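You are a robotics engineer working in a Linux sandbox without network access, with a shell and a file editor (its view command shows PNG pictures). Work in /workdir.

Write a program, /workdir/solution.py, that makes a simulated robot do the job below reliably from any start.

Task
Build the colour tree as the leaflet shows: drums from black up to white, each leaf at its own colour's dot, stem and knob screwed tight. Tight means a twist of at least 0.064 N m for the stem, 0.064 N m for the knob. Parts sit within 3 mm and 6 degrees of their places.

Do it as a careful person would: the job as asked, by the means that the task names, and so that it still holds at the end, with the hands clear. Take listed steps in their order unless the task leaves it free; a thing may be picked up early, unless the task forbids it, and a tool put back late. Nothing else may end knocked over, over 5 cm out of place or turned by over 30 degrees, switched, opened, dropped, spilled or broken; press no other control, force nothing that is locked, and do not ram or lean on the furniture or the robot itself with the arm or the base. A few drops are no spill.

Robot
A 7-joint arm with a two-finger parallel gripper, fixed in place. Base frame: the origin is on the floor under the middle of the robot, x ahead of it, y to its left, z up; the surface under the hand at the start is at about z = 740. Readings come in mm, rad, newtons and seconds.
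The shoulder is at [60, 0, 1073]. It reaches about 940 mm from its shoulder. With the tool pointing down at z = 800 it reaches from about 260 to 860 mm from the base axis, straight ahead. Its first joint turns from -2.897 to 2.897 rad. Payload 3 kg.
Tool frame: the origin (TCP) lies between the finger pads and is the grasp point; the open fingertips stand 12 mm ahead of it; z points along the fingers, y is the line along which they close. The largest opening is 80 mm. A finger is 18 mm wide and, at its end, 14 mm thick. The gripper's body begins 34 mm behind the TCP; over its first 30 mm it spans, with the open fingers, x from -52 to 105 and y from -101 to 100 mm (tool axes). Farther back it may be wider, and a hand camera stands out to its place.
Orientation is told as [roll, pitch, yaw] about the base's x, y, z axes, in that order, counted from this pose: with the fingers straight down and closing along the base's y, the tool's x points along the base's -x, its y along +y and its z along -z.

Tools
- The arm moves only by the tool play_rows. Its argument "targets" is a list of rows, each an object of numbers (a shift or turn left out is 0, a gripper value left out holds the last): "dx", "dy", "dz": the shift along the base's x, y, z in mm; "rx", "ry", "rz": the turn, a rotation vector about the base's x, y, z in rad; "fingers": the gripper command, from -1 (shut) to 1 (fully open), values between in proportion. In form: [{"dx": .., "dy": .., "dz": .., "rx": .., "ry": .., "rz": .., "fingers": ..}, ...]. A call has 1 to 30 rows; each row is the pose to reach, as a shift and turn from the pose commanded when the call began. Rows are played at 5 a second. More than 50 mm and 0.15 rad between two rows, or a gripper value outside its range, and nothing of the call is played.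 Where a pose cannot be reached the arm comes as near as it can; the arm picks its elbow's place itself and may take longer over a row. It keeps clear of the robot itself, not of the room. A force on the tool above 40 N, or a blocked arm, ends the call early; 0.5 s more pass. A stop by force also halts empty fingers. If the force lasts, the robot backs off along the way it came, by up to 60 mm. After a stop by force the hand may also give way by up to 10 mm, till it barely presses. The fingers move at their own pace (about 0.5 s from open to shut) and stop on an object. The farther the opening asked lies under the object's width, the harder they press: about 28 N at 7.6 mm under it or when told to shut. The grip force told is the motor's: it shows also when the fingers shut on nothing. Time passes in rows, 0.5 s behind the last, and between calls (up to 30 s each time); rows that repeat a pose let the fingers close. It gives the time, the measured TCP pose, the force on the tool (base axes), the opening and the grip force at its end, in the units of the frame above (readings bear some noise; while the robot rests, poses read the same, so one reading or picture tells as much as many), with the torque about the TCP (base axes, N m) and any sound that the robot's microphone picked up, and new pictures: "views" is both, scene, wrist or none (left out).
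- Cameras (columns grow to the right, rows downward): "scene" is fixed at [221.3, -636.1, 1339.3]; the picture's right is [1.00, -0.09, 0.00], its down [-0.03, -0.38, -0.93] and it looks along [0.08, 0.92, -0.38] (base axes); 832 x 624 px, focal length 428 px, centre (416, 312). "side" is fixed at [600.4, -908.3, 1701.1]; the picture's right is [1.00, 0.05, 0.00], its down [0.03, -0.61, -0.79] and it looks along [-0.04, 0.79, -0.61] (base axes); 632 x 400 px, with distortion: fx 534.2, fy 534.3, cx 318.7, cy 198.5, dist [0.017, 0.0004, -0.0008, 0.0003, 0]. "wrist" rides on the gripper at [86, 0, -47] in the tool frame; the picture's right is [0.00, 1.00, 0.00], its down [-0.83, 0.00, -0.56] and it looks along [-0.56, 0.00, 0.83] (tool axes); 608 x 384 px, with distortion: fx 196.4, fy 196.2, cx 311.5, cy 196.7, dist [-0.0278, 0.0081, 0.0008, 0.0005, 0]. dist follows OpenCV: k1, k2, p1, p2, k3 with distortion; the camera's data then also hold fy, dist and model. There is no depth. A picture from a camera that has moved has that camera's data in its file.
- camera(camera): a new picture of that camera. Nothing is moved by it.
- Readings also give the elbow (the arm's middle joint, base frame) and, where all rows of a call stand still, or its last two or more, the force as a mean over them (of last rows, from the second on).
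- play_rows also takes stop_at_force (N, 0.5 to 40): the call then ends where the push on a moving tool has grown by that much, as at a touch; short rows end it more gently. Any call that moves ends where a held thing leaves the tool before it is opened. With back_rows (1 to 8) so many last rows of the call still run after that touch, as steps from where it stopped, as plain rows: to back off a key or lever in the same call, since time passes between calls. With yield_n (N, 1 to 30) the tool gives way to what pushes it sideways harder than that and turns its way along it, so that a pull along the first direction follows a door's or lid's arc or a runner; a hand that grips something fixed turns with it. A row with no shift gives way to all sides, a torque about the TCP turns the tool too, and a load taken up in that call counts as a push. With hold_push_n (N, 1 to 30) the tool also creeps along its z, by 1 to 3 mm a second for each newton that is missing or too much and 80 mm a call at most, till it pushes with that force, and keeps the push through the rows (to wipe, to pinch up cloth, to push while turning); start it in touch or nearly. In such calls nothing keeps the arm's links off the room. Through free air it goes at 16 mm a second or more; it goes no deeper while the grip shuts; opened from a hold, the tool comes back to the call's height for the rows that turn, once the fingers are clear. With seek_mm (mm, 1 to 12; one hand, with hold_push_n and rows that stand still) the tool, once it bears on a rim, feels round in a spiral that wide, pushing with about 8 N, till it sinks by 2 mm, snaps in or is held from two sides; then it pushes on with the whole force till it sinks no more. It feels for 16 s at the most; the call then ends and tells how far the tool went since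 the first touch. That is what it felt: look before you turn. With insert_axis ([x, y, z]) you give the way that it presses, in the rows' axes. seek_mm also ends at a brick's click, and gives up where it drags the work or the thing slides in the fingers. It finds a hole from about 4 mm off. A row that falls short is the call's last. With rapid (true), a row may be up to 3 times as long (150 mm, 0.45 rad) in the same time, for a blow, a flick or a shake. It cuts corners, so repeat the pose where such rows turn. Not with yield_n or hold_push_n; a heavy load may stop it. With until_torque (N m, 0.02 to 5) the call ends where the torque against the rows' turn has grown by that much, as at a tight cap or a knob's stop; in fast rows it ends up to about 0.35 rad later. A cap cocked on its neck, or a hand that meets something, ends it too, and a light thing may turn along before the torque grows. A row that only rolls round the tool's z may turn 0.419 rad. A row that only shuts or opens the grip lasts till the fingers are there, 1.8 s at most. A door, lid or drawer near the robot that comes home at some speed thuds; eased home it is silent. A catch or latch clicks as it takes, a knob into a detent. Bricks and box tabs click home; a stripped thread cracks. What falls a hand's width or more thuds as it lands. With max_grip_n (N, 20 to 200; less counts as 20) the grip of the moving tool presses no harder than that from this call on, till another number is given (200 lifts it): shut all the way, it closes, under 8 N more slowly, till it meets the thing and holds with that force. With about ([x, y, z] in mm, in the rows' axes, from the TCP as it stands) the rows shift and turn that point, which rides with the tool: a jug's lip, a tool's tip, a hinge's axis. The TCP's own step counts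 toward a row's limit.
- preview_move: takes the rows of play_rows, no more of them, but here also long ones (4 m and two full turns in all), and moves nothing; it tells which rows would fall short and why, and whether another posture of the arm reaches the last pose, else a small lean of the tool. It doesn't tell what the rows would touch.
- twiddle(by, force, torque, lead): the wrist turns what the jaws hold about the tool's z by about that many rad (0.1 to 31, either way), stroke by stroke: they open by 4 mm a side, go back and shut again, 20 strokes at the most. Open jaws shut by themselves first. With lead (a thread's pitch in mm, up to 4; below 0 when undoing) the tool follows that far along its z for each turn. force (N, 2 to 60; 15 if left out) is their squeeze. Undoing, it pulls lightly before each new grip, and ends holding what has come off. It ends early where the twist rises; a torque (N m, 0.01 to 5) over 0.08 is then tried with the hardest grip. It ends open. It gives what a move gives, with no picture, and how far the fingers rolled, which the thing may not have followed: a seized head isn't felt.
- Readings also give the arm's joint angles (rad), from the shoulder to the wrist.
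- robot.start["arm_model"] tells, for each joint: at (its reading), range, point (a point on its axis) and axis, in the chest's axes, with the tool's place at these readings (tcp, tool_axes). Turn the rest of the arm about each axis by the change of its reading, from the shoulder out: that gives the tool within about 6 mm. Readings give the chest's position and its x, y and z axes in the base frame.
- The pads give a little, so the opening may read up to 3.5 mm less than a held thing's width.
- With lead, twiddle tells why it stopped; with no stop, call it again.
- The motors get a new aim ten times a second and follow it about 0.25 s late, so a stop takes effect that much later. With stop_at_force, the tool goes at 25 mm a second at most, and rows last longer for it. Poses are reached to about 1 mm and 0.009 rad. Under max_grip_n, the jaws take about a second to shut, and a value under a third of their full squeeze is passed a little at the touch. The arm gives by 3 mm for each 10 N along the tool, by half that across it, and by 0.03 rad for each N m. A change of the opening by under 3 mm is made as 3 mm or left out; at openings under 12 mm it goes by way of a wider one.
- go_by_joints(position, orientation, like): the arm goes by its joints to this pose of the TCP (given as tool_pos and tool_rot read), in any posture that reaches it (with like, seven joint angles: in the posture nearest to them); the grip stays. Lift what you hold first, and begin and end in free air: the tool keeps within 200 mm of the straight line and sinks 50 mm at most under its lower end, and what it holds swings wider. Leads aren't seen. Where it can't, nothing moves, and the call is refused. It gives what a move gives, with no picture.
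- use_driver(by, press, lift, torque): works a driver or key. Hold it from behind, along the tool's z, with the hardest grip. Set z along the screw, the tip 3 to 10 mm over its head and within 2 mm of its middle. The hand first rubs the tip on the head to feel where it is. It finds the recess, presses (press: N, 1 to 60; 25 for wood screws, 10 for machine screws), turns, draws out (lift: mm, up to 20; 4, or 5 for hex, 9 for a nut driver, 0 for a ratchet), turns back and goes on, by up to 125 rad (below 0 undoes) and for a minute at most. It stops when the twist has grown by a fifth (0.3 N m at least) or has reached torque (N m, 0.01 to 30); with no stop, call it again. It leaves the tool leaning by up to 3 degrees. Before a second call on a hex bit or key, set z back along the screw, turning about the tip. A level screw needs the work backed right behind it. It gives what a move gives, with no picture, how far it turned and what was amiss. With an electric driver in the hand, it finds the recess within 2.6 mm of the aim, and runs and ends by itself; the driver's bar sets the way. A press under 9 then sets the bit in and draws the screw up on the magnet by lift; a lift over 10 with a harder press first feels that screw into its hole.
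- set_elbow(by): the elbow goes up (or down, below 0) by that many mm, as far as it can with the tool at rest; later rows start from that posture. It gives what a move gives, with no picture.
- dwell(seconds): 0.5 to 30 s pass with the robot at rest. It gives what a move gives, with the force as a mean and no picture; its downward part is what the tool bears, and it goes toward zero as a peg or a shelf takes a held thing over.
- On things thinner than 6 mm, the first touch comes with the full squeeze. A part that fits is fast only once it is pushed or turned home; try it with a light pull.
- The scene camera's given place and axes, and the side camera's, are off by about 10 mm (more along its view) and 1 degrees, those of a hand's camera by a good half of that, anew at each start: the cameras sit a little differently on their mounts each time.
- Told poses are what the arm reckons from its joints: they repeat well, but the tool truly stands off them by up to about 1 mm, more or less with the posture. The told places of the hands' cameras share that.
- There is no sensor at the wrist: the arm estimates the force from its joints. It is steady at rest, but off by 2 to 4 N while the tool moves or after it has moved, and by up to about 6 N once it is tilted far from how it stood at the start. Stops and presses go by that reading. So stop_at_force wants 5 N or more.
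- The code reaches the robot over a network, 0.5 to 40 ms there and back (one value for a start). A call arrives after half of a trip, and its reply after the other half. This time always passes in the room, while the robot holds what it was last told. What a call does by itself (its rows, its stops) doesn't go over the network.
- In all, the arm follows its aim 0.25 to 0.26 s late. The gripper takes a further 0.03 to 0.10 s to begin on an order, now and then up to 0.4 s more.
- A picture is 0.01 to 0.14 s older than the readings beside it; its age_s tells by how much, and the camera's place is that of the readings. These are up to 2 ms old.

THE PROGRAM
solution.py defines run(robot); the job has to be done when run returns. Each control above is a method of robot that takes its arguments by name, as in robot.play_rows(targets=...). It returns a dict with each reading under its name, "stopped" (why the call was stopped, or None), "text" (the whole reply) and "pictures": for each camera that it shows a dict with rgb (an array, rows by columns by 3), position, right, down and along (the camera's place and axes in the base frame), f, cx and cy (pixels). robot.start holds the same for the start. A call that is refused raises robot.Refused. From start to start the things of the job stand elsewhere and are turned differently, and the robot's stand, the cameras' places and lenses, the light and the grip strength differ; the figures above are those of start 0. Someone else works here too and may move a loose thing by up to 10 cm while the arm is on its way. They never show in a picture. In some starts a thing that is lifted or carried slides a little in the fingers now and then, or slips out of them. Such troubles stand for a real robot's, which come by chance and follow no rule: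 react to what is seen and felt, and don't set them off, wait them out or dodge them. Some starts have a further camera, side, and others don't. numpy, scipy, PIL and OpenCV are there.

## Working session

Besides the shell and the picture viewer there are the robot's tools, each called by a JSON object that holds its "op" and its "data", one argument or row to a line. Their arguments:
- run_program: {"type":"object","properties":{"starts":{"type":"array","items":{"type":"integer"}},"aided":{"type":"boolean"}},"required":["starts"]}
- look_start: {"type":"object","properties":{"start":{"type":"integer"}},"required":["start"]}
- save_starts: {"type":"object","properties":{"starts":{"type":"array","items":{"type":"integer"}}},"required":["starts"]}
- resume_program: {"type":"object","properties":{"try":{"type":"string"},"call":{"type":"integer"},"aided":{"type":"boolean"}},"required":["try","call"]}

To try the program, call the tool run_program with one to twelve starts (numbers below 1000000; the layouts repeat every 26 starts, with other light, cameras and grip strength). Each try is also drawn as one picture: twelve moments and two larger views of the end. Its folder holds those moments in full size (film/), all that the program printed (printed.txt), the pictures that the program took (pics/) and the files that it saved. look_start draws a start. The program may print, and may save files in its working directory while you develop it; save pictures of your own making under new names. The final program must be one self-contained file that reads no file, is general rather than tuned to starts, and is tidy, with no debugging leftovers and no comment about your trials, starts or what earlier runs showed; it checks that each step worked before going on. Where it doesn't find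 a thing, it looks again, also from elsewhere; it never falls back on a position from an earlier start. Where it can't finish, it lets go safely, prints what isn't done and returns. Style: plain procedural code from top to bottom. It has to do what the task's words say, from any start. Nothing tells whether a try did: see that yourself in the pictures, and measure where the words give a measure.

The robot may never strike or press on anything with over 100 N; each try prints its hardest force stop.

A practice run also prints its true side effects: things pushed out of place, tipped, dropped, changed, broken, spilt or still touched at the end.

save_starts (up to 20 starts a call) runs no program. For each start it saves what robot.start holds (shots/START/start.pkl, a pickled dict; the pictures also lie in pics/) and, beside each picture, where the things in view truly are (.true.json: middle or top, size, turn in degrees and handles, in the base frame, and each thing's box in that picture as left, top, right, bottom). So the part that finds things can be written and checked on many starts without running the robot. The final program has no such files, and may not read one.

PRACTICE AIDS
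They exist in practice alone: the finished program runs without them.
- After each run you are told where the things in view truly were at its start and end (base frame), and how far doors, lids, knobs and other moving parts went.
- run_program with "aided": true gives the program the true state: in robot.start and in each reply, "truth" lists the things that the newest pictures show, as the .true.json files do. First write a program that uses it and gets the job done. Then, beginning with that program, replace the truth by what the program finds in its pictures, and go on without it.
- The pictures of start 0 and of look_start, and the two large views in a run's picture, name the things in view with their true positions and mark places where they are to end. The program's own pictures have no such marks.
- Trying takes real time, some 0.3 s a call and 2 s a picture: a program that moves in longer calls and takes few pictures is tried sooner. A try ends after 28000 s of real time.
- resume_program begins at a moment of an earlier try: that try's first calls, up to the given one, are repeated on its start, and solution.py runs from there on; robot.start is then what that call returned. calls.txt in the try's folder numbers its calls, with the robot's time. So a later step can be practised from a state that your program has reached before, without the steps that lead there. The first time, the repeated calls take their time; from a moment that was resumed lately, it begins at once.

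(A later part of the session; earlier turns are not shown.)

```bash
cd /workdir; cat src/85_fallen.py
```

```text
# ---------------------------------------------------------------- picking up a fallen leaf
# A grip is the tool's pose in the leaf's frame, with the width that the fingers shut on.

def on_leaf(name, points):
    x, z = points[..., 0], points[..., 2]
    return sum((x >= left) & (x < right) & (z >= bottom) & (z < top) for left, bottom, right, top in leaf_boxes(name)) > 0


def leaf_points(name, step):
    """Points spread evenly over a leaf's middle plane."""
    x, z = np.meshgrid(np.arange(step / 2 - FOOT_LENGTH, CELL, step), np.arange(step / 2, LEAF_HEIGHT, step))
    points = np.stack([x, 0 * x, z], -1)
    return points[on_leaf(name, points)]


def leaf_rim(name):
    """Points along a leaf's outline, and the outward way at each."""
    points, ways = [], []
    for left, bottom, right, top in leaf_boxes(name):
        for x in np.arange(left + CELL / 6, right, CELL / 3):
            points, ways = points + [(x, 0, bottom), (x, 0, top)], ways + [(0, 0, -1), (0, 0, 1)]
        for z in np.arange(bottom + 3, top, 6):
            points, ways = points + [(left, 0, z), (right, 0, z)], ways + [(-1, 0, 0), (1, 0, 0)]
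    points, ways = np.array(points), np.array(ways, float)
    outer = ~on_leaf(name, points + ways)
    return points[outer], ways[outer]


def leaf_evidence(view, name):
    """For each pixel 1 where it has the leaf's colour, 0 where something may hide the leaf, else -1."""
    hue, saturation = hue_and_saturation(view.rgb)
    own = likeness(name, hue, saturation, 0.19).astype(np.float32)
    other = np.max([likeness(key, hue, saturation) for key in LEAVES if key != name], 0)
    pixels = np.stack(np.meshgrid(*map(np.arange, own.shape[::-1])), -1)
    rays = np.concatenate([(pixels - view.centre) / view.focal, np.ones_like(pixels[..., :1])], -1)
    place, axes = camera_pose(view)
    seen = cv2.erode(in_sight(view, place + 300 * rays @ axes).astype(np.uint8), np.ones((3, 3)), borderValue=0)
    return blurred(seen * np.minimum(2 * own - 1 + 0.8 * other * (1 - own), 1), 0.8)


def leaf_coloured_places(views, name):
    """The places that most views show in a leaf's colour, the likeliest first."""
    grid = level_grid(at_height(job.base, TABLE), 560, 7.0)
    grid = grid + np.arange(2, 170, 14)[:, None, None, None] * UP
    volume = np.array([blurred(layer, 2) for layer in colour_volume(views, grid, [name])[0]])
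    plan = volume.max(0)
    peaks = (plan == cv2.dilate(plan, np.ones((21, 21)))) & (plan > 0.5 * plan.max())
    places = np.take_along_axis(grid, volume.argmax(0)[None, ..., None], 0)[0]
    return places[peaks][np.argsort(-plan[peaks])[:3]]


def fit_loose_leaf(views, name, middle):
    """The pose near middle in which a leaf best fits its colour in the views, and how clearly its outline shows."""
    evidence = [leaf_evidence(view, name) for view in views]
    layered = [np.dstack([image, np.log(view.rgb + 12)]) for view, image in zip(views, evidence)]
    inner, (rim, ways) = leaf_points(name, 12.0), leaf_rim(name)
    centre = inner.mean(0)

    def area_cost(trials):
        axes = turned(trials[:, 3:])
        spots = trials[:, None, :3] + (inner - centre) @ np.swapaxes(axes, 1, 2)
        total = 0.3 * np.maximum(TABLE - spots[..., 2].min(1), 0)
        for view, image in zip(views, evidence):
            ray = (view.place - trials[:, :3]) / np.linalg.norm(view.place - middle)
            size = np.abs(np.sum(ray * axes[:, :, 1], 1)) / np.linalg.norm(ray, axis=1) ** 3 + 0.06
            total = total - size * sample(image, project(view, spots)).mean(1)
        return total

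    def rim_cost(trials, sharpness=3.0):
        axes = turned(trials[:, 3:])
        total = 0
        for view, image in zip(views, layered):
            rays = (view.place - trials[:, None, :3]) @ axes + centre - rim
            edge = rim - centre - np.sign(rays[..., 1] * np.sum(rays * ways, 2))[..., None] * [0, LEAF_HALF, 0]
            inside, outside = (sample(image, project(view, trials[:, None, :3] + (edge + out * ways) @ np.swapaxes(axes, 1, 2)))
                               for out in (-1.4, 1.7))
            step = np.linalg.norm((inside - outside)[..., 1:], axis=2)
            total = total + ((outside - inside)[..., 0] - sharpness * step / (step + 0.25)).mean(1) / len(views)
        return total

    spread = np.array([8, 8, 8, 0.2, 0.2, 0.2])
    trials = np.c_[middle + np.random.default_rng(1).normal(size=(5000, 3)) * 14, Rotation.random(5000, 1).as_rotvec()]
    first = evolve(area_cost, trials, spread, 10)
    flips = [np.r_[first[:3], turn_between(np.eye(3), turned(first[3:]) @ turned([0, angle, 0]) * [side, side, 1])]
             for angle in np.arange(4) * np.pi / 2 for side in (-1, 1)]
    fits = np.array([evolve(area_cost, np.tile(flip, (30, 1)), 0.7 * spread, 14) for flip in flips])
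    fits = np.array([evolve(rim_cost, np.tile(fit, (30, 1)), 0.2 * spread, 18) for fit in fits[np.argsort(area_cost(fits))[:2]]])
    trace('fit', -rim_cost(fits), -area_cost(fits))
    best = fits[np.argmin(rim_cost(fits) + area_cost(fits) / len(views))]
    return (best[:3] - turned(best[3:]) @ centre, turned(best[3:])), -rim_cost(best[None], 0)[0]


def edge_grip(name, row, slant, depth=0.0, way=1):
    """A grip on both ends of a row. At no slant the fingers point at the leaf's face; they reach through it and depth more."""
    left, bottom, right, top = leaf_boxes(name)[row]
    along, closing = np.array([0, np.cos(slant), -np.sin(slant)]), np.array([way, 0.0, 0.0])
    short = max(0, 9 * abs(along[1]) + 9 * abs(along[2]) - LEAF_HALF - depth)
    pad = np.array([(left + right) / 2, -short * np.sign(along[1]), (bottom + top) / 2])
    return pad - 3 * along, np.array([np.cross(closing, along), closing, along]).T, right - left


def all_grips(name):
    """The grips on a leaf's edges and faces that the leaf itself leaves room for, with their holds from 0 to 1."""
    boxes, points = leaf_boxes(name), leaf_points(name, 1.7)
    grips = [edge_grip(name, row, slant, depth, way) for row in range(6) if boxes[row, 2] <= 0
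             for slant in np.arange(24) * np.pi / 12 for depth in (0, 3, 8) for way in (-1, 1)]
    rim = {(x, 0, z) for left, bottom, right, top in boxes for x in np.arange(left, right + 1, CELL) for z in (bottom, top)}
    grips += [(np.array(p) - back * axes[:, 2], axes, 2 * LEAF_HALF) for p in rim for back in (4, -4)
              for axes in (turned([0, angle, 0]) * [way, way, 1] for angle in np.arange(16) * np.pi / 8 for way in (-1, 1))]
    usable = []
    for p, axes, width in grips:
        x, y, z = ((points - p) @ axes).T
        past = (np.abs(x) < 11) & (z < 14) & (np.abs(y) > width / 2)
        padded = (np.abs(x) < 9) & (z < 12) & (z > -6) & (np.abs(y) > width / 2 - 2.1)
        if not past.any() and z[(x > -55) & (x < 110)].min() > -27 and padded.sum() >= (40 if width < 5 else 3):
            usable.append((p, axes, width, min(1, padded.sum() / (90 if width < 5 else 20))))
    return usable


def opening_for(width):
    return min(80, width + 12)


def fingertip_height(places, tools, opening):
    return places[:, 2] + 12 * tools[:, 2, 2] - 9 * np.abs(tools[:, 2, 0]) - (opening / 2 + 12) * np.abs(tools[:, 2, 1])


def ease(room, places, tools, opening):
    """For each pose, how many mm the hand has to spare, up to 8; what the hand or the arm lacks counts against it."""
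    fingers, body = np.min([clearances(room, places - back * tools[:, :, 2], tools, opening) for back in (0, 15)], 0)
    tips = fingertip_height(places, tools, opening) - TABLE
    gaps = np.array([fingers + 2, tips + 6, body, spare_room(places, tools) / 2])
    return np.clip(gaps.min(0), 0, 8) + 2 * np.minimum(gaps, 0).sum(0)


def best_grip(name, pose, blocked):
    """The grip on a loose leaf that has the most room and hold, or None."""
    room, weight, best = room_without([name]), leaf_points(name, 8.5).mean(0), (-np.inf, None)
    grips = [grip for grip in all_grips(name) if (pose[1] @ grip[1])[2, 2] < -0.6]
    for width in {grip[2] for grip in grips}:
        alike = [grip for grip in grips if grip[2] == width]
        p, axes, _, hold = map(np.array, zip(*alike))
        places, tools = placed(pose, p), pose[1] @ axes
        gaps = ease(room, places, tools, opening_for(width))
        merit = gaps + 5 * hold - 6 * tools[:, 2, 2] - 0.04 * np.linalg.norm(p - weight, axis=1)
        merit -= 8 * sum(np.linalg.norm(places - other, axis=1) < 12 for other in blocked)
        merit[gaps < -12] = -np.inf
        best = max(best, (merit.max(), alike[merit.argmax()]), key=lambda option: option[0])
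    trace('grip', best[0], best[1] and (best[1][0], attitude_of(pose[1] @ best[1][1]), best[1][2:]))
    return best[1]


def take_loose_leaf(pose, grip):
    """Grips a loose leaf and lifts it; job.held is then its pose in the tool's frame."""
    p, tool, width = placed(pose, grip[0]), pose[1] @ grip[1], grip[2]
    attitude = within_wrist_range(attitude_of(tool), p)
    before = p - 15 * tool[:, 2]
    stopped = travel(drawn_in(at_height(before, max(CLEAR, p[2] + 50)), attitude), attitude, opening=opening_for(width))
    stopped = stopped or move(before + 25 * UP, attitude, step=20) or move(before, attitude, step=5, stop_at_force=8)
    stopped = stopped or move(p - 4 * tool[:, 2], attitude, step=3, stop_at_force=6)
    if not stopped and move(p + 2 * tool[:, 2], attitude, step=1, rest=1, stop_at_force=5):
        move(job.tcp - 0.4 * tool[:, 2], attitude)
    trace('reached', job.tcp - p, job.reply['ft_force'])
    if np.linalg.norm(job.tcp - p) < 4:
        set_fingers(0)
        job.held = (pose[0] - job.tcp) @ job.tool, job.tool.T @ pose[1]
        trace('gripped', job.opening, width)
        if holding(width) and lift_leaf(width):
            return True
    let_go(opening_for(width))
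    return False


def flat_axes(toward, face):
    """The axes of a leaf that lies with its top toward that angle, on one face (1) or the other (-1)."""
    return np.array([np.cross(face * UP, heading(toward)), face * UP, heading(toward)]).T


def resting_places(name, over_edge):
    """Places for a flat leaf's middle with the bare table that it leaves round it, for each way its top may point."""
    grid = level_grid(at_height(job.base, TABLE), 700, 5.0)
    taken = blurred(covered(job.views, grid), 1) > 0.42
    edge, angle = table_edge()
    if over_edge:
        taken &= (grid - edge) @ heading(angle) > 15
        sides = np.r_[-560:-200:10, 210:570:10][:, None] * heading(angle + np.pi / 2)
        spots, ways = edge + sides + (LEAF_HEIGHT / 2 - OVERHANG) * heading(angle), [angle + np.pi]
        spots = spots[np.linalg.norm((spots - 300 * heading(angle))[:, :2], axis=1) > 380]
    else:
        spots, ways = grid[::4, ::4].reshape(-1, 3), np.arange(12) * np.pi / 6
        spots = spots[np.abs(np.linalg.norm((spots - SHOULDER)[:, :2], axis=1) - 560) < 180]
    bare = sample(distance_transform_edt(~taken).astype(np.float32) * 5, (spots - grid[0, 0])[:, :2] / 5)
    bare = np.minimum(bare, room_without([name]).query(spots + 4 * UP)[0])
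    best = np.flatnonzero(bare > min(115, bare.max() - 10))
    return spots[best[::1 + len(best) // 40]], ways


def lay_leaf_down(name):
    """Lays the held leaf on bare table and gives its pose there.

    If the grip lets it be laid flat, its top is left out over the table's edge.
    Otherwise it is stood aslant and left to fall flat.
    """
    width, points = job.opening, leaf_points(name, 4.25)
    over_edge = abs(job.held[1][2, 1]) > 0.72
    room, (spots, ways), options = room_without([name]), resting_places(name, over_edge), []
    for flat in (flat_axes(way, face) for way in ways for face in (-1, 1)):
        corners = spots + LEAF_HALF * UP - flat @ [-FOOT_LENGTH / 2, 0, LEAF_HEIGHT / 2]
        pointing = flat @ job.held[1][2]
        hinge = flat @ points[np.argmax(points @ job.held[1][2])]
        for steepest in (0.8,) if over_edge else (0.8, 0.35):
            slant = max(0, np.arccos(-pointing[2]) - steepest)
            turn = turned(slant * heading(np.arctan2(pointing[0], -pointing[1])))
            tools = np.tile(turn @ flat @ job.held[1].T, (len(spots), 1, 1))
            places = corners + hinge - turn @ hinge - tools @ job.held[0]
            places[:, 2] += np.maximum(TABLE - fingertip_height(places, tools, width), 0)
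            merit = ease(room, places, tools, opening_for(width)) - 3 * slant - 100 * (slant > 1.3)
            merit += 0.03 * np.minimum(spare_reach(places, attitude_of(tools)), 150)
            if over_edge:
                side = np.tile(flat @ FACE_GRIP, (len(spots), 1, 1))
                merit += np.minimum(spare_room(corners + flat @ [0, 0, LEAF_GRIP] + SIDE_LIFT * UP, side) - 15, 0)
            k = merit.argmax()
            options.append((merit[k], (places[k], tools[k]), (corners[k], flat)))
    merit, (p, tool), pose = max(options, key=lambda option: option[0])
    trace('lay', merit, over_edge, p, attitude_of(tool))
    if not travel(p + 35 * UP, attitude_of(tool)) and not move(p + 6 * UP, step=5, stop_at_force=8):
        move(p - 4 * UP, step=1, stop_at_force=5)
    let_go(min(80, width + 30))
    return pose


def sight_flat_leaf(name, pose):
    """A flat leaf's pose from a close look at its outline, or None if it doesn't lie near that pose."""
    rim, ways = leaf_rim(name)
    points, ways = placed(pose, rim), ways @ pose[1].T
    middle = points.mean(0)
    view = look_at(middle, 200, (azimuth(middle), 0.25, 0), clear=CLEAR, opening=80)
    points[:, 2] = np.where(dot(view.place - points, ways) > 0, TABLE, TABLE + 2 * LEAF_HALF)
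    ticks = np.arange(-20, 20, 0.2)
    strength = edge_strength(view, points, ways, ticks)
    effects = np.c_[ways[:, :2], np.cross(points - middle, ways)[:, 2]]

    def sharpness(trials, outside=0.0):
        columns = (trials @ effects.T + outside - ticks[0]) / 0.2
        return map_coordinates(strength, [np.broadcast_to(np.arange(len(ways)), columns.shape), columns], order=1).mean(1)

    spread = np.array([4, 4, 0.04])
    fit = evolve(lambda trials: -sharpness(trials), np.random.default_rng(1).normal(size=(3000, 3)) * spread, 0.2 * spread, 18)
    score = sharpness(fit[None])[0] - sharpness(fit[None], 4.0)[0]
    turn = turned(fit[2] * UP)
    pose = middle + at_height(fit, 0) + turn @ (pose[0] - middle), turn @ pose[1]
    trace('flat', placed(pose, [8.5 * max(LEAVES[name] + (4,)) - 68, 0, 66.5]), fit, score)
    return pose if score > 0.1 else None


def overhangs(pose):
    """Whether a flat leaf's top stands out over the table's edge so that the fingers can take it."""
    edge, angle = table_edge()
    top = placed(pose, [GRIP_OUT - FOOT_LENGTH, 0, LEAF_HEIGHT])
    square = pose[1][:, 2] @ heading(angle) < -0.98 and abs(pose[1][2, 1]) > 0.9999
    return square and (edge - top) @ heading(angle) > OVERHANG - 8


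def swing_down(top, p, tool):
    """Poses from fingers down at top to a pose with the hand level, by the way that is easiest for the wrist."""
    t, attitude = np.linspace(0, 1, 30)[:, None], attitude_of(tool)
    ways = [(top + t * (p - top), tool_axes((1 - t) * [attitude[0] + turn, 0, 0] + t * attitude))
            for turn in np.arange(-12, 13) * np.pi / 12]
    return list(zip(*min(ways, key=lambda way: np.exp(-spare_room(*way) / 30).sum())))


def take_from_side(pose):
    """Takes an overhanging leaf by its faces, and turns it upright."""
    p, tool = placed(pose, [GRIP_OUT - FOOT_LENGTH, 0, LEAF_GRIP]), pose[1] @ FACE_GRIP
    outside = p - 45 * tool[:, 2]
    swing = swing_down(at_height(p + 60 * tool[:, 2], HIGH), p + 20 * tool[:, 2] + SIDE_LIFT * UP, tool)
    if travel(swing[0][0], attitude_of(swing[0][1]), opening=30) or play(swing):
        return False
    attitude = job.attitude + wrap(attitude_of(tool) - job.attitude)
    stopped = move(outside + 70 * UP, attitude) or move(outside, attitude, step=20, rest=1)
    if not stopped and not move(p + 0.5 * UP, attitude, step=5, rest=2, stop_at_force=8):
        set_fingers(0)
        job.held = ((pose[0] - job.tcp) @ job.tool * [1, 0, 1], FACE_GRIP)
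        trace('side', job.tcp - p, job.opening, job.reply['joint angles'])
    if holding(2 * LEAF_HALF):
        move(job.aim[0] + 20 * UP, attitude, step=8)
    elif not stopped:
        move(outside, attitude, opening=30, step=10)
        move(outside + 70 * UP, attitude)
    move(swing[-1][0], attitude, step=25)
    play(swing[::-1])
    return holding(2 * LEAF_HALF)


def another_leaf_at(name, pose):
    """Whether most of a leaf at that pose would lie within another one that stands where it should."""
    points = placed(pose, leaf_points(name, 8.5))
    for other in job.slots.keys() - {name}:
        corner, axes = known_pose(other)
        local = (points - corner) @ axes
        if np.mean(on_leaf(other, local) & (np.abs(local[:, 1]) < 5)) > 0.5:
            return True
    return False


def find_loose_leaf(name, places):
    """Looks at each place from all round; gives the pose in which the leaf shows most clearly, or None."""
    best = (0.1, None)
    for middle in places:
        attitudes = [(azimuth(middle) + turn, 0, 0) for turn in (3.1, 1.9, 0.7, -0.5, -1.7)]
        views = [look_from(drawn_in(at_height(middle - 90 * heading(attitude[0]), HIGH), attitude), attitude, opening=80)
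                 for attitude in attitudes]
        pose, clearness = fit_loose_leaf(views, name, middle)
        trace('loose', name, placed(pose, [8.5 * max(LEAVES[name] + (4,)) - 68, 0, 66.5]), 'tilt', np.degrees(np.arccos(pose[1][2, 2])), 'yaw', np.degrees(standing(pose)[2]), clearness)
        if not another_leaf_at(name, pose):
            best = max(best, (clearness, pose), key=lambda option: option[0])
        if best[0] > 0.25:
            break
    pose, points = best[1], leaf_points(name, 8.5)
    if pose and np.abs(placed(pose, points)[:, 2] - TABLE - LEAF_HALF).max() < 7:
        axes = flat_axes(np.arctan2(pose[1][1, 2], pose[1][0, 2]), np.sign(pose[1][2, 1]))
        corner = at_height(placed(pose, points.mean(0)), TABLE + LEAF_HALF) - axes @ points.mean(0)
        return sight_flat_leaf(name, (corner, axes)) or pose
    return pose


def recover_leaf(name):
    """Finds a leaf that is not in its slot of the rack, and gets it into the usual grip.

    A fallen leaf is taken however it can be, laid with its top over the table's edge, and taken anew.
    """
    places, blocked, pose = leaf_coloured_places(job.views, name), [], None
    for _ in range(10):
        pose = pose or find_loose_leaf(name, places)
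        if pose is None:
            take_stock(but=name)
            pose = find_loose_leaf(name, leaf_coloured_places(job.views, name))
        if pose is None:
            raise Stuck(f'the {name} leaf was not found')
        places = [placed(pose, leaf_points(name, 8.5).mean(0))]
        if pose[1][2, 2] > 0.996 and min(abs(pose[0][2] - floor) for floor in (RACK_FLOOR, SLOT_FLOOR)) < 4:
            floor = SLOT_FLOOR if apart(pose[0], job.base) < BASE_RADIUS else RACK_FLOOR
            leaf = sight_leaf(name, standing(pose), floor)
            if leaf is not None and grip_standing_leaf(leaf, floor) and lift_leaf():
                return
        if overhangs(pose) and not blocked:
            if take_from_side(pose):
                return
            blocked, pose = [pose[0]], None
            continue
        grip = best_grip(name, pose, blocked)
        if grip is None:
            raise Stuck(f'the {name} leaf lies where the hand cannot get at it')
        if take_loose_leaf(pose, grip):
            pose = lay_leaf_down(name)
            places, blocked = [placed(pose, leaf_points(name, 8.5).mean(0))], []
            pose = sight_flat_leaf(name, pose)
        else:
            blocked, pose = blocked + [placed(pose, grip[0])], None
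    raise Stuck(f'the {name} leaf could not be picked up')
```

{"op": "run_program", "data": {
  "starts": [0,3,6,8,13,17],
  "aided": true
}}

```text
start 0: the program ran to its end; ended at 1457 s after 632 calls; force stops 1, the hardest at 40 N; side effects: none; picture: runs/036_start0/film.png
truly, at the start (base frame, mm): red colour leaf middle [773.0, 121.0, 813.0], turned -143.0 degrees; orange colour leaf middle [426.0, 558.0, 813.0], turned -152.0 degrees; yellow colour leaf middle [819.0, 60.0, 813.0], turned -143.0 degrees; lime colour leaf middle [480.0, 458.0, 813.0], turned -152.0 degrees; green colour leaf middle [408.0, 592.0, 813.0], turned -152.0 degrees; teal colour leaf middle [803.0, 95.0, 813.0], turned -143.0 degrees; light blue colour leaf middle [462.0, 491.0, 813.0], turned -152.0 degrees; dark blue colour leaf middle [842.0, 30.0, 813.0], turned -143.0 degrees; purple colour leaf middle [750.0, 151.0, 813.0], turned -143.0 degrees; pink colour leaf middle [444.0, 525.0, 813.0], turned -152.0 degrees; black drum middle [708.0, 22.0, 752.0], turned 30.0 degrees; dark grey drum middle [358.0, 266.0, 752.0], turned 98.0 degrees; mid grey drum middle [198.0, 544.0, 752.0], turned 73.0 degrees; pale grey drum middle [604.0, 108.0, 752.0], turned -38.0 degrees; white drum middle [214.0, 369.0, 752.0], turned -86.0 degrees; crown disc middle [930.0, -105.0, 747.0], turned 153.0 degrees
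truly, at the end (base frame, mm): red colour leaf middle [773.0, 121.0, 813.0], turned -143.0 degrees; orange colour leaf middle [426.0, 558.0, 813.0], turned -152.0 degrees; yellow colour leaf middle [819.0, 60.0, 813.0], turned -143.0 degrees; lime colour leaf middle [480.0, 458.0, 813.0], turned -152.0 degrees; green colour leaf middle [558.0, -27.0, 742.0], turned -45.0 degrees; teal colour leaf middle [598.0, 316.0, 817.0], turned 44.0 degrees; light blue colour leaf middle [568.0, 340.0, 817.0], turned 80.0 degrees; dark blue colour leaf middle [842.0, 30.0, 813.0], turned -143.0 degrees; purple colour leaf middle [750.0, 151.0, 813.0], turned -143.0 degrees; pink colour leaf middle [444.0, 525.0, 813.0], turned -152.0 degrees; black drum middle [557.0, 277.0, 776.0], turned 57.0 degrees; dark grey drum middle [557.0, 277.0, 800.0], turned 86.0 degrees; mid grey drum middle [557.0, 277.0, 824.0], turned 24.0 degrees; pale grey drum middle [556.0, 277.0, 848.0], turned -21.0 degrees; white drum middle [557.0, 277.0, 872.0], turned -125.0 degrees; crown disc middle [930.0, -105.0, 747.0], turned 153.0 degrees
light blue ok
teal ok
green FAILED the green leaf could not be picked up

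start 3: the program ran to its end; ended at 1451 s after 649 calls; force stops 0; side effects: none; picture: runs/036_start3/film.png
truly, at the start (base frame, mm): red colour leaf middle [738.0, 218.0, 813.0], turned -168.0 degrees; orange colour leaf middle [325.0, 528.0, 813.0], turned -145.0 degrees; yellow colour leaf middle [754.0, 143.0, 813.0], turned -168.0 degrees; lime colour leaf middle [390.0, 434.0, 813.0], turned -145.0 degrees; green colour leaf middle [303.0, 559.0, 813.0], turned -145.0 degrees; teal colour leaf middle [754.0, 182.0, 813.0], turned -168.0 degrees; light blue colour leaf middle [368.0, 465.0, 813.0], turned -145.0 degrees; dark blue colour leaf middle [761.0, 106.0, 813.0], turned -168.0 degrees; purple colour leaf middle [731.0, 255.0, 813.0], turned -168.0 degrees; pink colour leaf middle [347.0, 496.0, 813.0], turned -145.0 degrees; black drum middle [680.0, 56.0, 752.0], turned 91.0 degrees; dark grey drum middle [360.0, 264.0, 752.0], turned -29.0 degrees; mid grey drum middle [132.0, 454.0, 752.0], turned 118.0 degrees; pale grey drum middle [549.0, 35.0, 752.0], turned -178.0 degrees; white drum middle [296.0, 375.0, 752.0], turned -100.0 degrees; crown disc middle [782.0, -124.0, 747.0], turned 23.0 degrees
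truly, at the end (base frame, mm): red colour leaf middle [738.0, 218.0, 813.0], turned -168.0 degrees; orange colour leaf middle [324.0, 530.0, 813.0], turned -146.0 degrees; yellow colour leaf middle [754.0, 143.0, 813.0], turned -168.0 degrees; lime colour leaf middle [388.0, 437.0, 813.0], turned -146.0 degrees; green colour leaf middle [557.0, -28.0, 742.0], turned -46.0 degrees; teal colour leaf middle [562.0, 352.0, 817.0], turned 44.0 degrees; light blue colour leaf middle [534.0, 375.0, 817.0], turned 80.0 degrees; dark blue colour leaf middle [761.0, 106.0, 813.0], turned -168.0 degrees; purple colour leaf middle [731.0, 255.0, 813.0], turned -168.0 degrees; pink colour leaf middle [345.0, 499.0, 813.0], turned -146.0 degrees; black drum middle [523.0, 311.0, 776.0], turned 134.0 degrees; dark grey drum middle [522.0, 311.0, 800.0], turned -36.0 degrees; mid grey drum middle [523.0, 311.0, 824.0], turned 71.0 degrees; pale grey drum middle [523.0, 310.0, 848.0], turned -148.0 degrees; white drum middle [523.0, 310.0, 872.0], turned -117.0 degrees; crown disc middle [782.0, -124.0, 747.0], turned 23.0 degrees
light blue ok
teal ok
green FAILED the green leaf could not be picked up

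start 6: the program crashed; ended at 610 s after 236 calls; force stops 0; side effects: tree drum2 on the floor; picture: runs/036_start6/film.png
truly, at the start (base frame, mm): red colour leaf middle [750.0, 237.0, 813.0], turned -123.0 degrees; orange colour leaf middle [406.0, 584.0, 813.0], turned -141.0 degrees; yellow colour leaf middle [814.0, 196.0, 813.0], turned -123.0 degrees; lime colour leaf middle [477.0, 495.0, 813.0], turned -141.0 degrees; green colour leaf middle [382.0, 613.0, 813.0], turned -141.0 degrees; teal colour leaf middle [787.0, 223.0, 813.0], turned -123.0 degrees; light blue colour leaf middle [454.0, 524.0, 813.0], turned -141.0 degrees; dark blue colour leaf middle [846.0, 175.0, 813.0], turned -123.0 degrees; purple colour leaf middle [718.0, 258.0, 813.0], turned -123.0 degrees; pink colour leaf middle [430.0, 554.0, 813.0], turned -141.0 degrees; black drum middle [624.0, 142.0, 752.0], turned 66.0 degrees; dark grey drum middle [255.0, 422.0, 752.0], turned 113.0 degrees; mid grey drum middle [163.0, 502.0, 752.0], turned -40.0 degrees; pale grey drum middle [471.0, 196.0, 752.0], turned -37.0 degrees; white drum middle [283.0, 493.0, 752.0], turned 105.0 degrees; crown disc middle [727.0, 95.0, 747.0], turned 176.0 degrees
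truly, at the end (base frame, mm): red colour leaf middle [750.0, 237.0, 813.0], turned -123.0 degrees; orange colour leaf middle [406.0, 584.0, 813.0], turned -141.0 degrees; yellow colour leaf middle [814.0, 196.0, 813.0], turned -123.0 degrees; lime colour leaf middle [477.0, 495.0, 813.0], turned -141.0 degrees; green colour leaf middle [382.0, 613.0, 813.0], turned -141.0 degrees; teal colour leaf middle [787.0, 223.0, 813.0], turned -123.0 degrees; light blue colour leaf middle [454.0, 524.0, 813.0], turned -141.0 degrees; dark blue colour leaf middle [846.0, 175.0, 813.0], turned -123.0 degrees; purple colour leaf middle [718.0, 258.0, 813.0], turned -123.0 degrees; pink colour leaf middle [430.0, 554.0, 813.0], turned -141.0 degrees; black drum middle [559.0, 347.0, 776.0], turned 87.0 degrees; dark grey drum middle [558.0, 346.0, 800.0], turned 83.0 degrees; mid grey drum middle [-843.0, -859.0, 19.0], turned 145.0 degrees; pale grey drum middle [471.0, 196.0, 752.0], turned -37.0 degrees; white drum middle [283.0, 493.0, 752.0], turned 105.0 degrees; crown disc middle [727.0, 95.0, 747.0], turned 176.0 degrees
Traceback (most recent call last):
  File "solution.py", line 1894, in run
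    for name in ['stem',*DRUMS]: install(name)
                                 ~~~~~~~^^^^^^
  File "solution.py", line 1808, in install
    if fit(name):
       ~~~^^^^^^
  File "solution.py", line 1193, in fit_drum
    pick_round(name)
    ~~~~~~~~~~^^^^^^
  File "solution.py", line 1076, in pick_round
    raise Stuck(f'the {name} could not be picked up')
<run_path>.Stuck: the mid grey drum could not be picked up

start 8: the program ran to its end; ended at 1923 s after 864 calls; force stops 0; side effects: none; picture: runs/036_start8/film.png
truly, at the start (base frame, mm): red colour leaf middle [830.0, 170.0, 813.0], turned -150.0 degrees; orange colour leaf middle [482.0, 554.0, 813.0], turned -132.0 degrees; yellow colour leaf middle [868.0, 105.0, 813.0], turned -150.0 degrees; lime colour leaf middle [567.0, 477.0, 813.0], turned -132.0 degrees; green colour leaf middle [454.0, 579.0, 813.0], turned -132.0 degrees; teal colour leaf middle [857.0, 142.0, 813.0], turned -150.0 degrees; light blue colour leaf middle [539.0, 503.0, 813.0], turned -132.0 degrees; dark blue colour leaf middle [887.0, 72.0, 813.0], turned -150.0 degrees; purple colour leaf middle [811.0, 203.0, 813.0], turned -150.0 degrees; pink colour leaf middle [511.0, 528.0, 813.0], turned -132.0 degrees; black drum middle [731.0, 68.0, 752.0], turned 55.0 degrees; dark grey drum middle [440.0, 300.0, 752.0], turned 58.0 degrees; mid grey drum middle [480.0, 371.0, 752.0], turned 108.0 degrees; pale grey drum middle [604.0, 133.0, 752.0], turned 170.0 degrees; white drum middle [380.0, 465.0, 752.0], turned -73.0 degrees; crown disc middle [801.0, -60.0, 747.0], turned -159.0 degrees
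truly, at the end (base frame, mm): red colour leaf middle [810.0, 174.0, 813.0], turned -168.0 degrees; orange colour leaf middle [482.0, 554.0, 813.0], turned -132.0 degrees; yellow colour leaf middle [824.0, 99.0, 813.0], turned -168.0 degrees; lime colour leaf middle [611.0, 62.0, 742.0], turned -44.0 degrees; green colour leaf middle [729.0, 322.0, 817.0], turned 9.0 degrees; teal colour leaf middle [704.0, 351.0, 817.0], turned 45.0 degrees; light blue colour leaf middle [678.0, 375.0, 817.0], turned 81.0 degrees; dark blue colour leaf middle [637.0, 370.0, 817.0], turned 117.0 degrees; purple colour leaf middle [800.0, 211.0, 813.0], turned -168.0 degrees; pink colour leaf middle [510.0, 529.0, 813.0], turned -132.0 degrees; black drum middle [665.0, 311.0, 776.0], turned 77.0 degrees; dark grey drum middle [664.0, 311.0, 800.0], turned 49.0 degrees; mid grey drum middle [665.0, 311.0, 824.0], turned 84.0 degrees; pale grey drum middle [664.0, 311.0, 848.0], turned -176.0 degrees; white drum middle [664.0, 311.0, 872.0], turned -101.0 degrees; crown disc middle [801.0, -60.0, 747.0], turned -159.0 degrees
light blue ok
teal ok
green ok
dark blue ok
lime FAILED the lime leaf could not be picked up

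start 13: the program ran to its end; ended at 2045 s after 931 calls; force stops 0; side effects: none; picture: runs/036_start13/film.png
truly, at the start (base frame, mm): red colour leaf middle [612.0, 340.0, 813.0], turned -123.0 degrees; orange colour leaf middle [235.0, 713.0, 813.0], turned -126.0 degrees; yellow colour leaf middle [676.0, 298.0, 813.0], turned -123.0 degrees; lime colour leaf middle [328.0, 646.0, 813.0], turned -126.0 degrees; green colour leaf middle [204.0, 735.0, 813.0], turned -126.0 degrees; teal colour leaf middle [649.0, 326.0, 813.0], turned -123.0 degrees; light blue colour leaf middle [297.0, 668.0, 813.0], turned -126.0 degrees; dark blue colour leaf middle [708.0, 277.0, 813.0], turned -123.0 degrees; purple colour leaf middle [581.0, 361.0, 813.0], turned -123.0 degrees; pink colour leaf middle [266.0, 691.0, 813.0], turned -126.0 degrees; black drum middle [464.0, 180.0, 752.0], turned -25.0 degrees; dark grey drum middle [207.0, 387.0, 752.0], turned 102.0 degrees; mid grey drum middle [111.0, 694.0, 752.0], turned 12.0 degrees; pale grey drum middle [464.0, 284.0, 752.0], turned -180.0 degrees; white drum middle [115.0, 474.0, 752.0], turned 101.0 degrees; crown disc middle [536.0, 110.0, 747.0], turned -123.0 degrees
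truly, at the end (base frame, mm): red colour leaf middle [331.0, 411.0, 817.0], turned -137.0 degrees; orange colour leaf middle [369.0, 391.0, 817.0], turned -101.0 degrees; yellow colour leaf middle [405.0, 397.0, 817.0], turned -65.0 degrees; lime colour leaf middle [435.0, 423.0, 817.0], turned -30.0 degrees; green colour leaf middle [443.0, 462.0, 817.0], turned 7.0 degrees; teal colour leaf middle [422.0, 490.0, 817.0], turned 43.0 degrees; light blue colour leaf middle [391.0, 518.0, 817.0], turned 79.0 degrees; dark blue colour leaf middle [352.0, 513.0, 817.0], turned 115.0 degrees; purple colour leaf middle [323.0, 486.0, 817.0], turned 151.0 degrees; pink colour leaf middle [314.0, 449.0, 817.0], turned -173.0 degrees; black drum middle [378.0, 455.0, 776.0], turned 6.0 degrees; dark grey drum middle [379.0, 455.0, 800.0], turned 87.0 degrees; mid grey drum middle [379.0, 455.0, 824.0], turned -57.0 degrees; pale grey drum middle [379.0, 455.0, 848.0], turned -159.0 degrees; white drum middle [379.0, 454.0, 872.0], turned 73.0 degrees; crown disc middle [536.0, 110.0, 747.0], turned -123.0 degrees
light blue ok
teal ok
green ok
dark blue ok
lime ok
purple ok
yellow ok
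pink ok
red ok
orange ok

start 17: the program ran to its end; ended at 940 s after 434 calls; force stops 0; side effects: tree leaf5 is still touched; picture: runs/036_start17/film.png
truly, at the start (base frame, mm): red colour leaf middle [809.0, 52.0, 813.0], turned -105.0 degrees; orange colour leaf middle [410.0, 376.0, 813.0], turned -139.0 degrees; yellow colour leaf middle [882.0, 32.0, 813.0], turned -105.0 degrees; lime colour leaf middle [485.0, 291.0, 813.0], turned -139.0 degrees; green colour leaf middle [385.0, 405.0, 813.0], turned -139.0 degrees; teal colour leaf middle [848.0, 50.0, 813.0], turned -105.0 degrees; light blue colour leaf middle [460.0, 319.0, 813.0], turned -139.0 degrees; dark blue colour leaf middle [919.0, 22.0, 813.0], turned -105.0 degrees; purple colour leaf middle [772.0, 62.0, 813.0], turned -105.0 degrees; pink colour leaf middle [435.0, 348.0, 813.0], turned -139.0 degrees; black drum middle [621.0, -144.0, 752.0], turned 5.0 degrees; dark grey drum middle [410.0, 132.0, 752.0], turned -177.0 degrees; mid grey drum middle [215.0, 408.0, 752.0], turned 110.0 degrees; pale grey drum middle [558.0, -35.0, 752.0], turned 66.0 degrees; white drum middle [371.0, 220.0, 752.0], turned -102.0 degrees; crown disc middle [690.0, -35.0, 747.0], turned 126.0 degrees
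truly, at the end (base frame, mm): red colour leaf middle [742.0, 63.0, 813.0], turned -125.0 degrees; orange colour leaf middle [410.0, 376.0, 813.0], turned -139.0 degrees; yellow colour leaf middle [805.0, 19.0, 813.0], turned -125.0 degrees; lime colour leaf middle [485.0, 291.0, 813.0], turned -139.0 degrees; green colour leaf middle [385.0, 405.0, 813.0], turned -139.0 degrees; teal colour leaf middle [172.0, 26.0, 72.0], turned 6.0 degrees; light blue colour leaf middle [605.0, 233.0, 817.0], turned 81.0 degrees; dark blue colour leaf middle [837.0, -1.0, 813.0], turned -125.0 degrees; purple colour leaf middle [710.0, 82.0, 813.0], turned -125.0 degrees; pink colour leaf middle [435.0, 348.0, 813.0], turned -139.0 degrees; black drum middle [594.0, 170.0, 776.0], turned 37.0 degrees; dark grey drum middle [593.0, 170.0, 800.0], turned -175.0 degrees; mid grey drum middle [593.0, 170.0, 824.0], turned 58.0 degrees; pale grey drum middle [593.0, 170.0, 848.0], turned 87.0 degrees; white drum middle [593.0, 170.0, 872.0], turned -118.0 degrees; crown disc middle [690.0, -35.0, 747.0], turned 126.0 degrees
light blue ok
teal FAILED the teal leaf was not found
```

```bash
cd /workdir; ./rs.py 036; cat lg.sh; ./lg.sh 036_start0 green all | cut -c1-200 | tail -70
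```

```text
036_start0 ['green FAILED the green leaf could not be picked up']
   light blue: DROP |z832 t18 e2/-0 q0.4 g17 BLOCKED35 |z813 t0 e2/0 q0.3 seat14
   teal: LOST seat13
   green: DROP |z759 t105 e1/0 q0.7 g18 67/68 lay-0 F0.6/0.38 short |z742 t90 e1/-1 q0.7 F0.7/0.39 g16 50/51 lay11 F0.2/0.38 short |z742 t90 e1/-1 q0.7 F0.5/0.38 g16 50/51 lay11 F0.4/0.39 short |z742 t90 e1/-1 q0.7 F0.5/0.38 g16 50/51 lay11 F1.0/0.38 short |z742 t90 e1/-1 q0.7 F0.4/0.39 g16 50/51 lay11 40N F0.6/0.39 short
036_start13 []
   light blue: DROP |z831 t21 e1/-1 q0.4 g14 7/4 lay10 F0.6/0.35 g17 67/68 LOST |z742 t90 e1/-0 q1.0 F0.4/0.36 g16 50/51 lay10 F0.2/0.45 SIDE seat14
   green: DROP |z829 t18 e1/-0 q0.3 g13 67/68 lay10 F0.6/0.24 g16 50/51 lay11 F0.7/0.31 SIDE seat14
   lime: |z763 t108 e1/1 q0.7 g17 16/17 DROP |z765 t110 e1/0 q0.7 g17 50/51 lay10 F0.6/0.39 SIDE seat14
   yellow: DROP |z763 t109 e1/-1 q0.5 g17 50/51 lay-6 F0.3/0.47 SIDE seat14
   red: DROP |z742 t90 e0/-1 q0.8 F0.4/0.31 g16 67/68 lay11 F1.1/0.33 SIDE seat14
036_start17 ['teal FAILED the teal leaf was not found']
   white drum: LOST
   teal: DROP |z832 t16 e2/-0 q0.2 g16 68/68 lay10 F1.2/0.23 g17 67/68 lay11 LOST F756.8/0.01 |z72 t90 e764/-5 q0.0 |z72 t90 e737/12 q0.0 |z72 t90 e715/5 q0.0
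036_start3 ['green FAILED the green leaf could not be picked up']
   light blue: DROP |z829 t18 e2/-0 q0.4 g15 7/4 lay10 F12.8/0.18 g17 BLOCKED5 |z742 t90 e2/-0 q1.0 F1.1/0.34 g17 67/68 lay-12 F0.3/0.41 SIDE seat14
   green: DROP |z831 t19 e0/-1 q0.3 g16 4/4 lay10 F13.3/0.12 g16 BLOCKED4 |z742 t90 e1/-1 q0.7 F1.1/0.24 g16 50/51 lay11 F0.5/0.33 short |z742 t90 e2/-2 q0.6 F0.4/0.34 g16 50/51 lay11 F0.7/0.36 short |z742 t90 e2/-2 q0.6 F0.7/0.34 g16 50/51 lay11 F0.9/0.35 short |z742 t90 e2/-2 q0.6 F0.7/0.33 g16 50/51 lay11 F0.8/0.36 short
036_start6 ['File "solution.py", line 1193, in fit_drum', 'pick_round(name)', '~~~~~~~~~~^^^^^^', 'File "solution.py", line 1076, in pick_round', "raise Stuck(f'the {name} could not be picked up')", '<run_path>.Stuck: the mid grey drum could not be picked up']
   mid grey drum: LOST LOST
036_start8 ['lime FAILED the lime leaf could not be picked up']
   mid grey drum: LOST
   light blue: DROP |z825 t33 e1/-0 q0.5 g15 50/51 LOST |z825 t33 e1/-0 q0.4 g14 BLOCKED20 |z825 t33 e0/-0 q0.4 g9 BLOCKED41 |z825 t33 e1/-0 q0.5 g7 50/51 lay12 F1.6/0.39 g17 67/68 lay-11 LOST F62.9/0.03 |z742 t90 e1/-0 q1.0 F0.5/0.41 g17 67/68 lay-14 F0.6/0.45 SIDE seat14
   green: DROP |z758 t76 e1/-2 q0.6 g18 50/51 lay10 F0.7/0.39 SIDE seat14
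   lime: DROP |z770 t90 e1/-0 q0.7 g16 16/17 lay10 F0.2/0.41 |z742 t90 e3/0 q0.7 F0.3/0.41 g16 50/51 lay11 F0.5/0.42 |z742 t90 e2/-1 q0.7 F0.6/0.42 g16 50/51 lay11 F0.2/0.41 |z742 t90 e2/-1 q0.8 F0.2/0.41 g16 50/51 lay11 F0.5/0.42 |z742 t90 e2/-1 q0.7 F0.4/0.42 g16 50/51 lay11 F1.0/0.43
#!/bin/bash
# lg.sh RUN PART [all] : the log of one part
if [ -z "$3" ]; then F="^play\|^view\|^lengthwise\|^candidate\|^stock\|^attitude\|^elbow"; else F="^lengthwise\|^candidate\|^stock"; fi
awk -v p="===== $2" 'index($0,"=====")==1{on=(index($0,p)==1)} on' runs/$1/log.txt | grep -v "$F" | cut -c1-210
play [ 637.2  -28.6 1074.8] [ 3.061 -0.003  0.   ] err [-0.363  0.622 -0.2  ] F [-0.3, 1.4, -3.0] 30.0  t 1362.0 q3 -1.257
play [ 637.1  -29.  1158.6] [ 3.056 -0.003 -0.002] err [-0.1  -0.4  -0.67] F [0.5, 0.7, -3.7] 30.0  t 1363.0 q3 -1.162
elbow [-0.007  0.049 -0.042  1.782  0.     1.314 -3.11 ] [ 636.7  -28.9 1158.4] [ 3.061 -0.001  0.003] 1367.2
play [ 638.4  -29.3 1075.1] [ 3.056 -0.001 -0.004] err [ 0.837 -0.078  0.1  ] F [0.1, 0.9, -2.6] 79.4  t 1368.5 q3 -0.042
view 127
true green [558.0, -27.0, 742.0] [-54.5   5.9 399.7] tilt 90 yaw -45.0 [740.0, 744.0]
play [ 573.6 -108.  1075.1] [ 1.849 -0.002 -0.002] err [ 0.392 -0.113  0.1  ] F [0.9, 2.7, -4.2] 79.4  t 1371.1 q3 -0.119
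play [ 573.6 -108.1 1075.5] [ 1.852 -0.002 -0.004] err [ 0.392 -0.213  0.5  ] F [0.7, 2.4, -3.9] 79.4  t 1372.2 q3 -0.119
view 128
true green [558.0, -27.0, 742.0] [-56.1  -6.2 400.2] tilt 90 yaw -45.0 [740.0, 744.0]
play [ 476.2  -76.3 1074.5] [0.654 0.003 0.   ] err [-0.369  0.111 -0.5  ] F [1.4, 1.0, -2.0] 79.4  t 1374.8 q3 0.002
play [ 476.2  -76.3 1074.8] [ 0.658  0.004 -0.   ] err [-0.369  0.111 -0.2  ] F [1.5, 1.3, -1.6] 79.4  t 1375.9 q3 0.0
view 129
true green [558.0, -27.0, 742.0] [-70.7 -11.  398.9] tilt 90 yaw -45.0 [740.0, 744.0]
play [ 471.3   25.3 1075. ] [-0.548 -0.007 -0.   ] err [0.411 0.234 0.   ] F [-1.9, 0.1, -2.8] 79.4  t 1378.5 q3 0.309
elbow [ 0.058 -0.417  0.005  2.492 -0.002  1.059  0.607] [ 471.8   25.2 1075.1] [-0.545 -0.007  0.   ] 1379.8
play [ 470.3   25.3 1075.4] [-0.545  0.002 -0.002] err [-0.589  0.234  0.4  ] F [-1.0, 0.6, -2.9] 79.4  t 1380.9 q3 0.005
view 130
true green [558.0, -27.0, 742.0] [-77.3   1.4 399.7] tilt 90 yaw -45.0 [740.0, 744.0]
play [ 563.3   67.  1074.9] [-1.747 -0.002 -0.002] err [-0.111 -0.131 -0.1  ] F [-1.6, -0.2, -2.7] 79.4  t 1383.5 q3 0.19
play [ 563.2   67.  1074.9] [-1.743  0.    -0.002] err [-0.211 -0.131 -0.1  ] F [-1.4, 0.2, -2.8] 79.4  t 1384.6 q3 0.19
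view 131
true green [558.0, -27.0, 742.0] [-68.   11.6 399.4] tilt 90 yaw -45.0 [740.0, 744.0]
fit [2.702 1.637] [4.421 2.678]
loose green [556.887 -27.792 742.033] tilt 88.934 yaw -45.304 0.676
play [599.  -22.1 954.9] [-0.038  0.251  0.004] err [ 0.109 -0.127 -0.1  ] F [0.0, 1.9, -0.3] 79.4  t 1392.0 q3 0.098
play [598.6 -21.7 873.4] [-0.042  0.251  0.003] err [-0.291  0.273  0.148] F [1.4, 1.5, -0.9] 79.4  t 1393.4 q3 0.089
view 132
true green [558.0, -27.0, 742.0] [ 31.9  -7.4 203.8] tilt 90 yaw -45.0 [740.0, 744.0]
flat [557.642 -27.16  742.   ] [ 0.769  0.632 -0.002] 0.385
grip 16.05 (array([-42.5,  10. ,  49. ]), array([ 0.77814171,  0.        , -0.        ]), (np.float64(51.0), 1))
play [ 597.9  -21.7 1075. ] [-0.042  0.25   0.003] err [-0.7  0.   0. ] F [1.1, 0.3, -2.3] 79.4  t 1397.1 q3 0.091
play [ 558.3   -2.6 1075.4] [ 0.78   0.001 -0.004] err [0.128 0.168 0.4  ] F [-0.2, 2.7, -1.6] 79.4  t 1399.0 q3 0.089
play [557.9  -2.5 954.7] [ 0.778  0.002 -0.004] err [-0.272  0.268 -0.3  ] F [0.9, 1.4, -1.5] 62.7  t 1400.6 q3 0.089
play [558.6  -2.8 791.6] [ 0.778 -0.002  0.003] err [ 0.428 -0.032 -0.4  ] F [0.8, 2.3, -2.3] 62.7  t 1402.9 q3 0.065
play [558.7  -2.5 766.4] [ 0.778 -0.002  0.003] err [ 0.528  0.268 -0.6  ] F [1.4, 2.2, -1.6] 62.7  t 1404.5 q3 0.056
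play [558.4  -2.7 756.1] [ 0.778 -0.002  0.003] err [0.228 0.068 0.1  ] F [-0.3, 1.5, -2.6] 62.7  t 1405.8 q3 0.052
play [558.6  -2.8 752.6] [ 0.777 -0.002  0.003] err [ 0.428 -0.032  2.6  ] F [-0.9, 1.7, -2.5] 62.7 stopped in row 8: the force on the tool changed by as much a t 1407.9 q3 0.051
play [558.6  -2.8 752.6] [ 0.777 -0.002  0.003] err [ 0.   0.  -0.4] F [-1.0, 1.6, -2.8] 62.7  t 1408.6 q3 0.051
reached [ 0.428 -0.032  0.6  ] [-1.0, 1.6, -2.8]
gripped 49.8 51.0
play [558.7  -2.3 781. ] [ 0.777  0.004 -0.002] err [0.1  0.5  0.16] F [0.3, 2.6, -3.9] 49.8  t 1411.1 q3 0.052
play [559.   -2.1 900.8] [0.777 0.004 0.   ] err [ 0.3  0.2 -0.2] F [0.9, 1.6, -4.6] 49.8  t 1412.8 q3 0.086
lay 10.878 True [557.262  -2.338 752.5  ] [ 0.78   0.004 -0.002]
play [ 558.5   -2.3 1075.5] [0.775 0.003 0.   ] err [-0.5 -0.2  0.5] F [1.1, 1.3, -3.7] 49.8  t 1415.9 q3 0.082
play [ 557.5   -2.1 1074.4] [ 0.776  0.003 -0.002] err [ 0.238  0.238 -0.6  ] F [1.0, 1.6, -2.7] 49.8  t 1416.6 q3 0.082
play [557.1  -3.2 787.2] [ 0.784  0.002 -0.005] err [-0.162 -0.862 -0.3  ] F [-0.3, 0.1, -2.2] 49.8  t 1419.0 q3 0.052
play [557.8  -2.9 758.7] [ 0.784  0.002 -0.005] err [ 0.538 -0.562  0.2  ] F [1.2, 0.8, -2.6] 49.8  t 1420.7 q3 0.042
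play [558.   -3.1 753.1] [ 0.784  0.    -0.003] err [ 0.738 -0.762  4.6  ] F [0.4, 1.0, -2.9] 49.8 stopped in row 10: the force on the tool passed its limit at t 1423.1 q3 0.042
play [557.6  -2.6 772.9] [ 0.785  0.    -0.002] err [-0.3  0.   0.3] F [-0.1, 0.8, -3.5] 79.8  t 1425.2 q3 0.052
play [557.4  -2.8 954.5] [ 0.785  0.    -0.002] err [-0.2 -0.2 -0.5] F [1.0, 1.6, -2.0] 79.8  t 1426.8 q3 0.096
play [598.8 -20.8 954.7] [-0.038  0.255  0.002] err [ 0.532  0.425 -0.3  ] F [-0.4, 0.6, -1.4] 79.8  t 1428.7 q3 0.042
play [598.2 -20.6 873.2] [-0.035  0.253  0.002] err [-0.068  0.625 -0.052] F [1.0, 0.5, -1.9] 79.8  t 1430.0 q3 0.038
view 133
true green [558.0, -27.0, 742.0] [ 31.3  -8.1 203.5] tilt 90 yaw -45.0 [740.0, 744.0]
flat [557.371 -26.894 742.   ] [1.082 0.206 0.003] 0.385
play [ 597.7  -21.3 1075.2] [-0.035  0.252  0.002] err [-0.5 -0.7  0.2] F [1.2, 1.0, -2.3] 79.8  t 1433.2 q3 0.038
play [ 560.2  -16.3 1074.8] [ 0.787  0.004 -0.002] err [ 0.691  0.698 -0.2  ] F [0.2, 0.8, -2.3] 79.8  t 1435.1 q3 0.028
play [ 559.5  -17.  1074.7] [ 0.785 -0.004  0.003] err [-0.009 -0.002 -0.3  ] F [0.6, 0.9, -2.3] 29.6  t 1436.2 q3 0.024
play [530.6 -45.5 911.7] [ 2.354  0.    -1.573] err [-0.578 -0.264 -0.3  ] F [0.6, 2.2, -2.2] 29.6  t 1445.2 q3 -2.138
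play [504.3 -70.9 854.3] [ 2.347 -0.002 -1.563] err [19.159 20.222 42.3  ] F [2.4, 1.5, -1.4] 29.6  t 1446.2 q3 -2.154
short ['joint angles: [1.342, -1.724, -2.154, 2.04, -2.798, -0.569, -0.866]', 'out of reach, approached as far as the arm can: row 2 (row 2: joint 2, 6 at its end (1 is at the shoulder); short by 11.0
play [500.8 -72.6 848. ] [ 2.341 -0.002 -1.564] err [15.659 18.522 36.   ] F [1.3, 1.4, -0.9] 29.6  t 1446.9 q3 -2.168
short ['joint angles: [1.332, -1.733, -2.168, 2.039, -2.803, -0.571, -0.876]', 'out of reach, approached as far as the arm can: row 1 (row 1: joint 2, 6 at its end (1 is at the shoulder); short by 10.
play [498.9 -73.5 844.4] [ 2.34  -0.004 -1.555] err [13.759 17.622 32.4  ] F [1.8, 1.8, -2.7] 29.6  t 1447.7 q3 -2.175
short ['joint angles: [1.33, -1.73, -2.175, 2.039, -2.805, -0.571, -0.876]', 'out of reach, approached as far as the arm can: row 1 (row 1: joint 2, 6 at its end (1 is at the shoulder); short by 7.0 m
play [497.2 -74.7 841.1] [ 2.34  -0.004 -1.555] err [12.059 16.422 29.1  ] F [2.2, 1.2, -2.0] 29.6  t 1448.6 q3 -2.18
short ['joint angles: [1.328, -1.731, -2.18, 2.033, -2.806, -0.578, -0.88]', 'out of reach, approached as far as the arm can: row 2 (row 2: joint 2, 6 at its end (1 is at the shoulder); short by 7.0 m
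play [530.9 -44.9 912.2] [ 2.351  0.003 -1.562] err [-0.278  0.336  0.2  ] F [1.0, 2.5, -0.9] 29.6  t 1450.0 q3 -2.128
play [ 558.8  -17.5 1074.6] [0.787 0.005 0.002] err [-0.709 -0.502 -0.4  ] F [0.0, 0.6, -1.0] 29.6  t 1456.5 q3 -1.253
```

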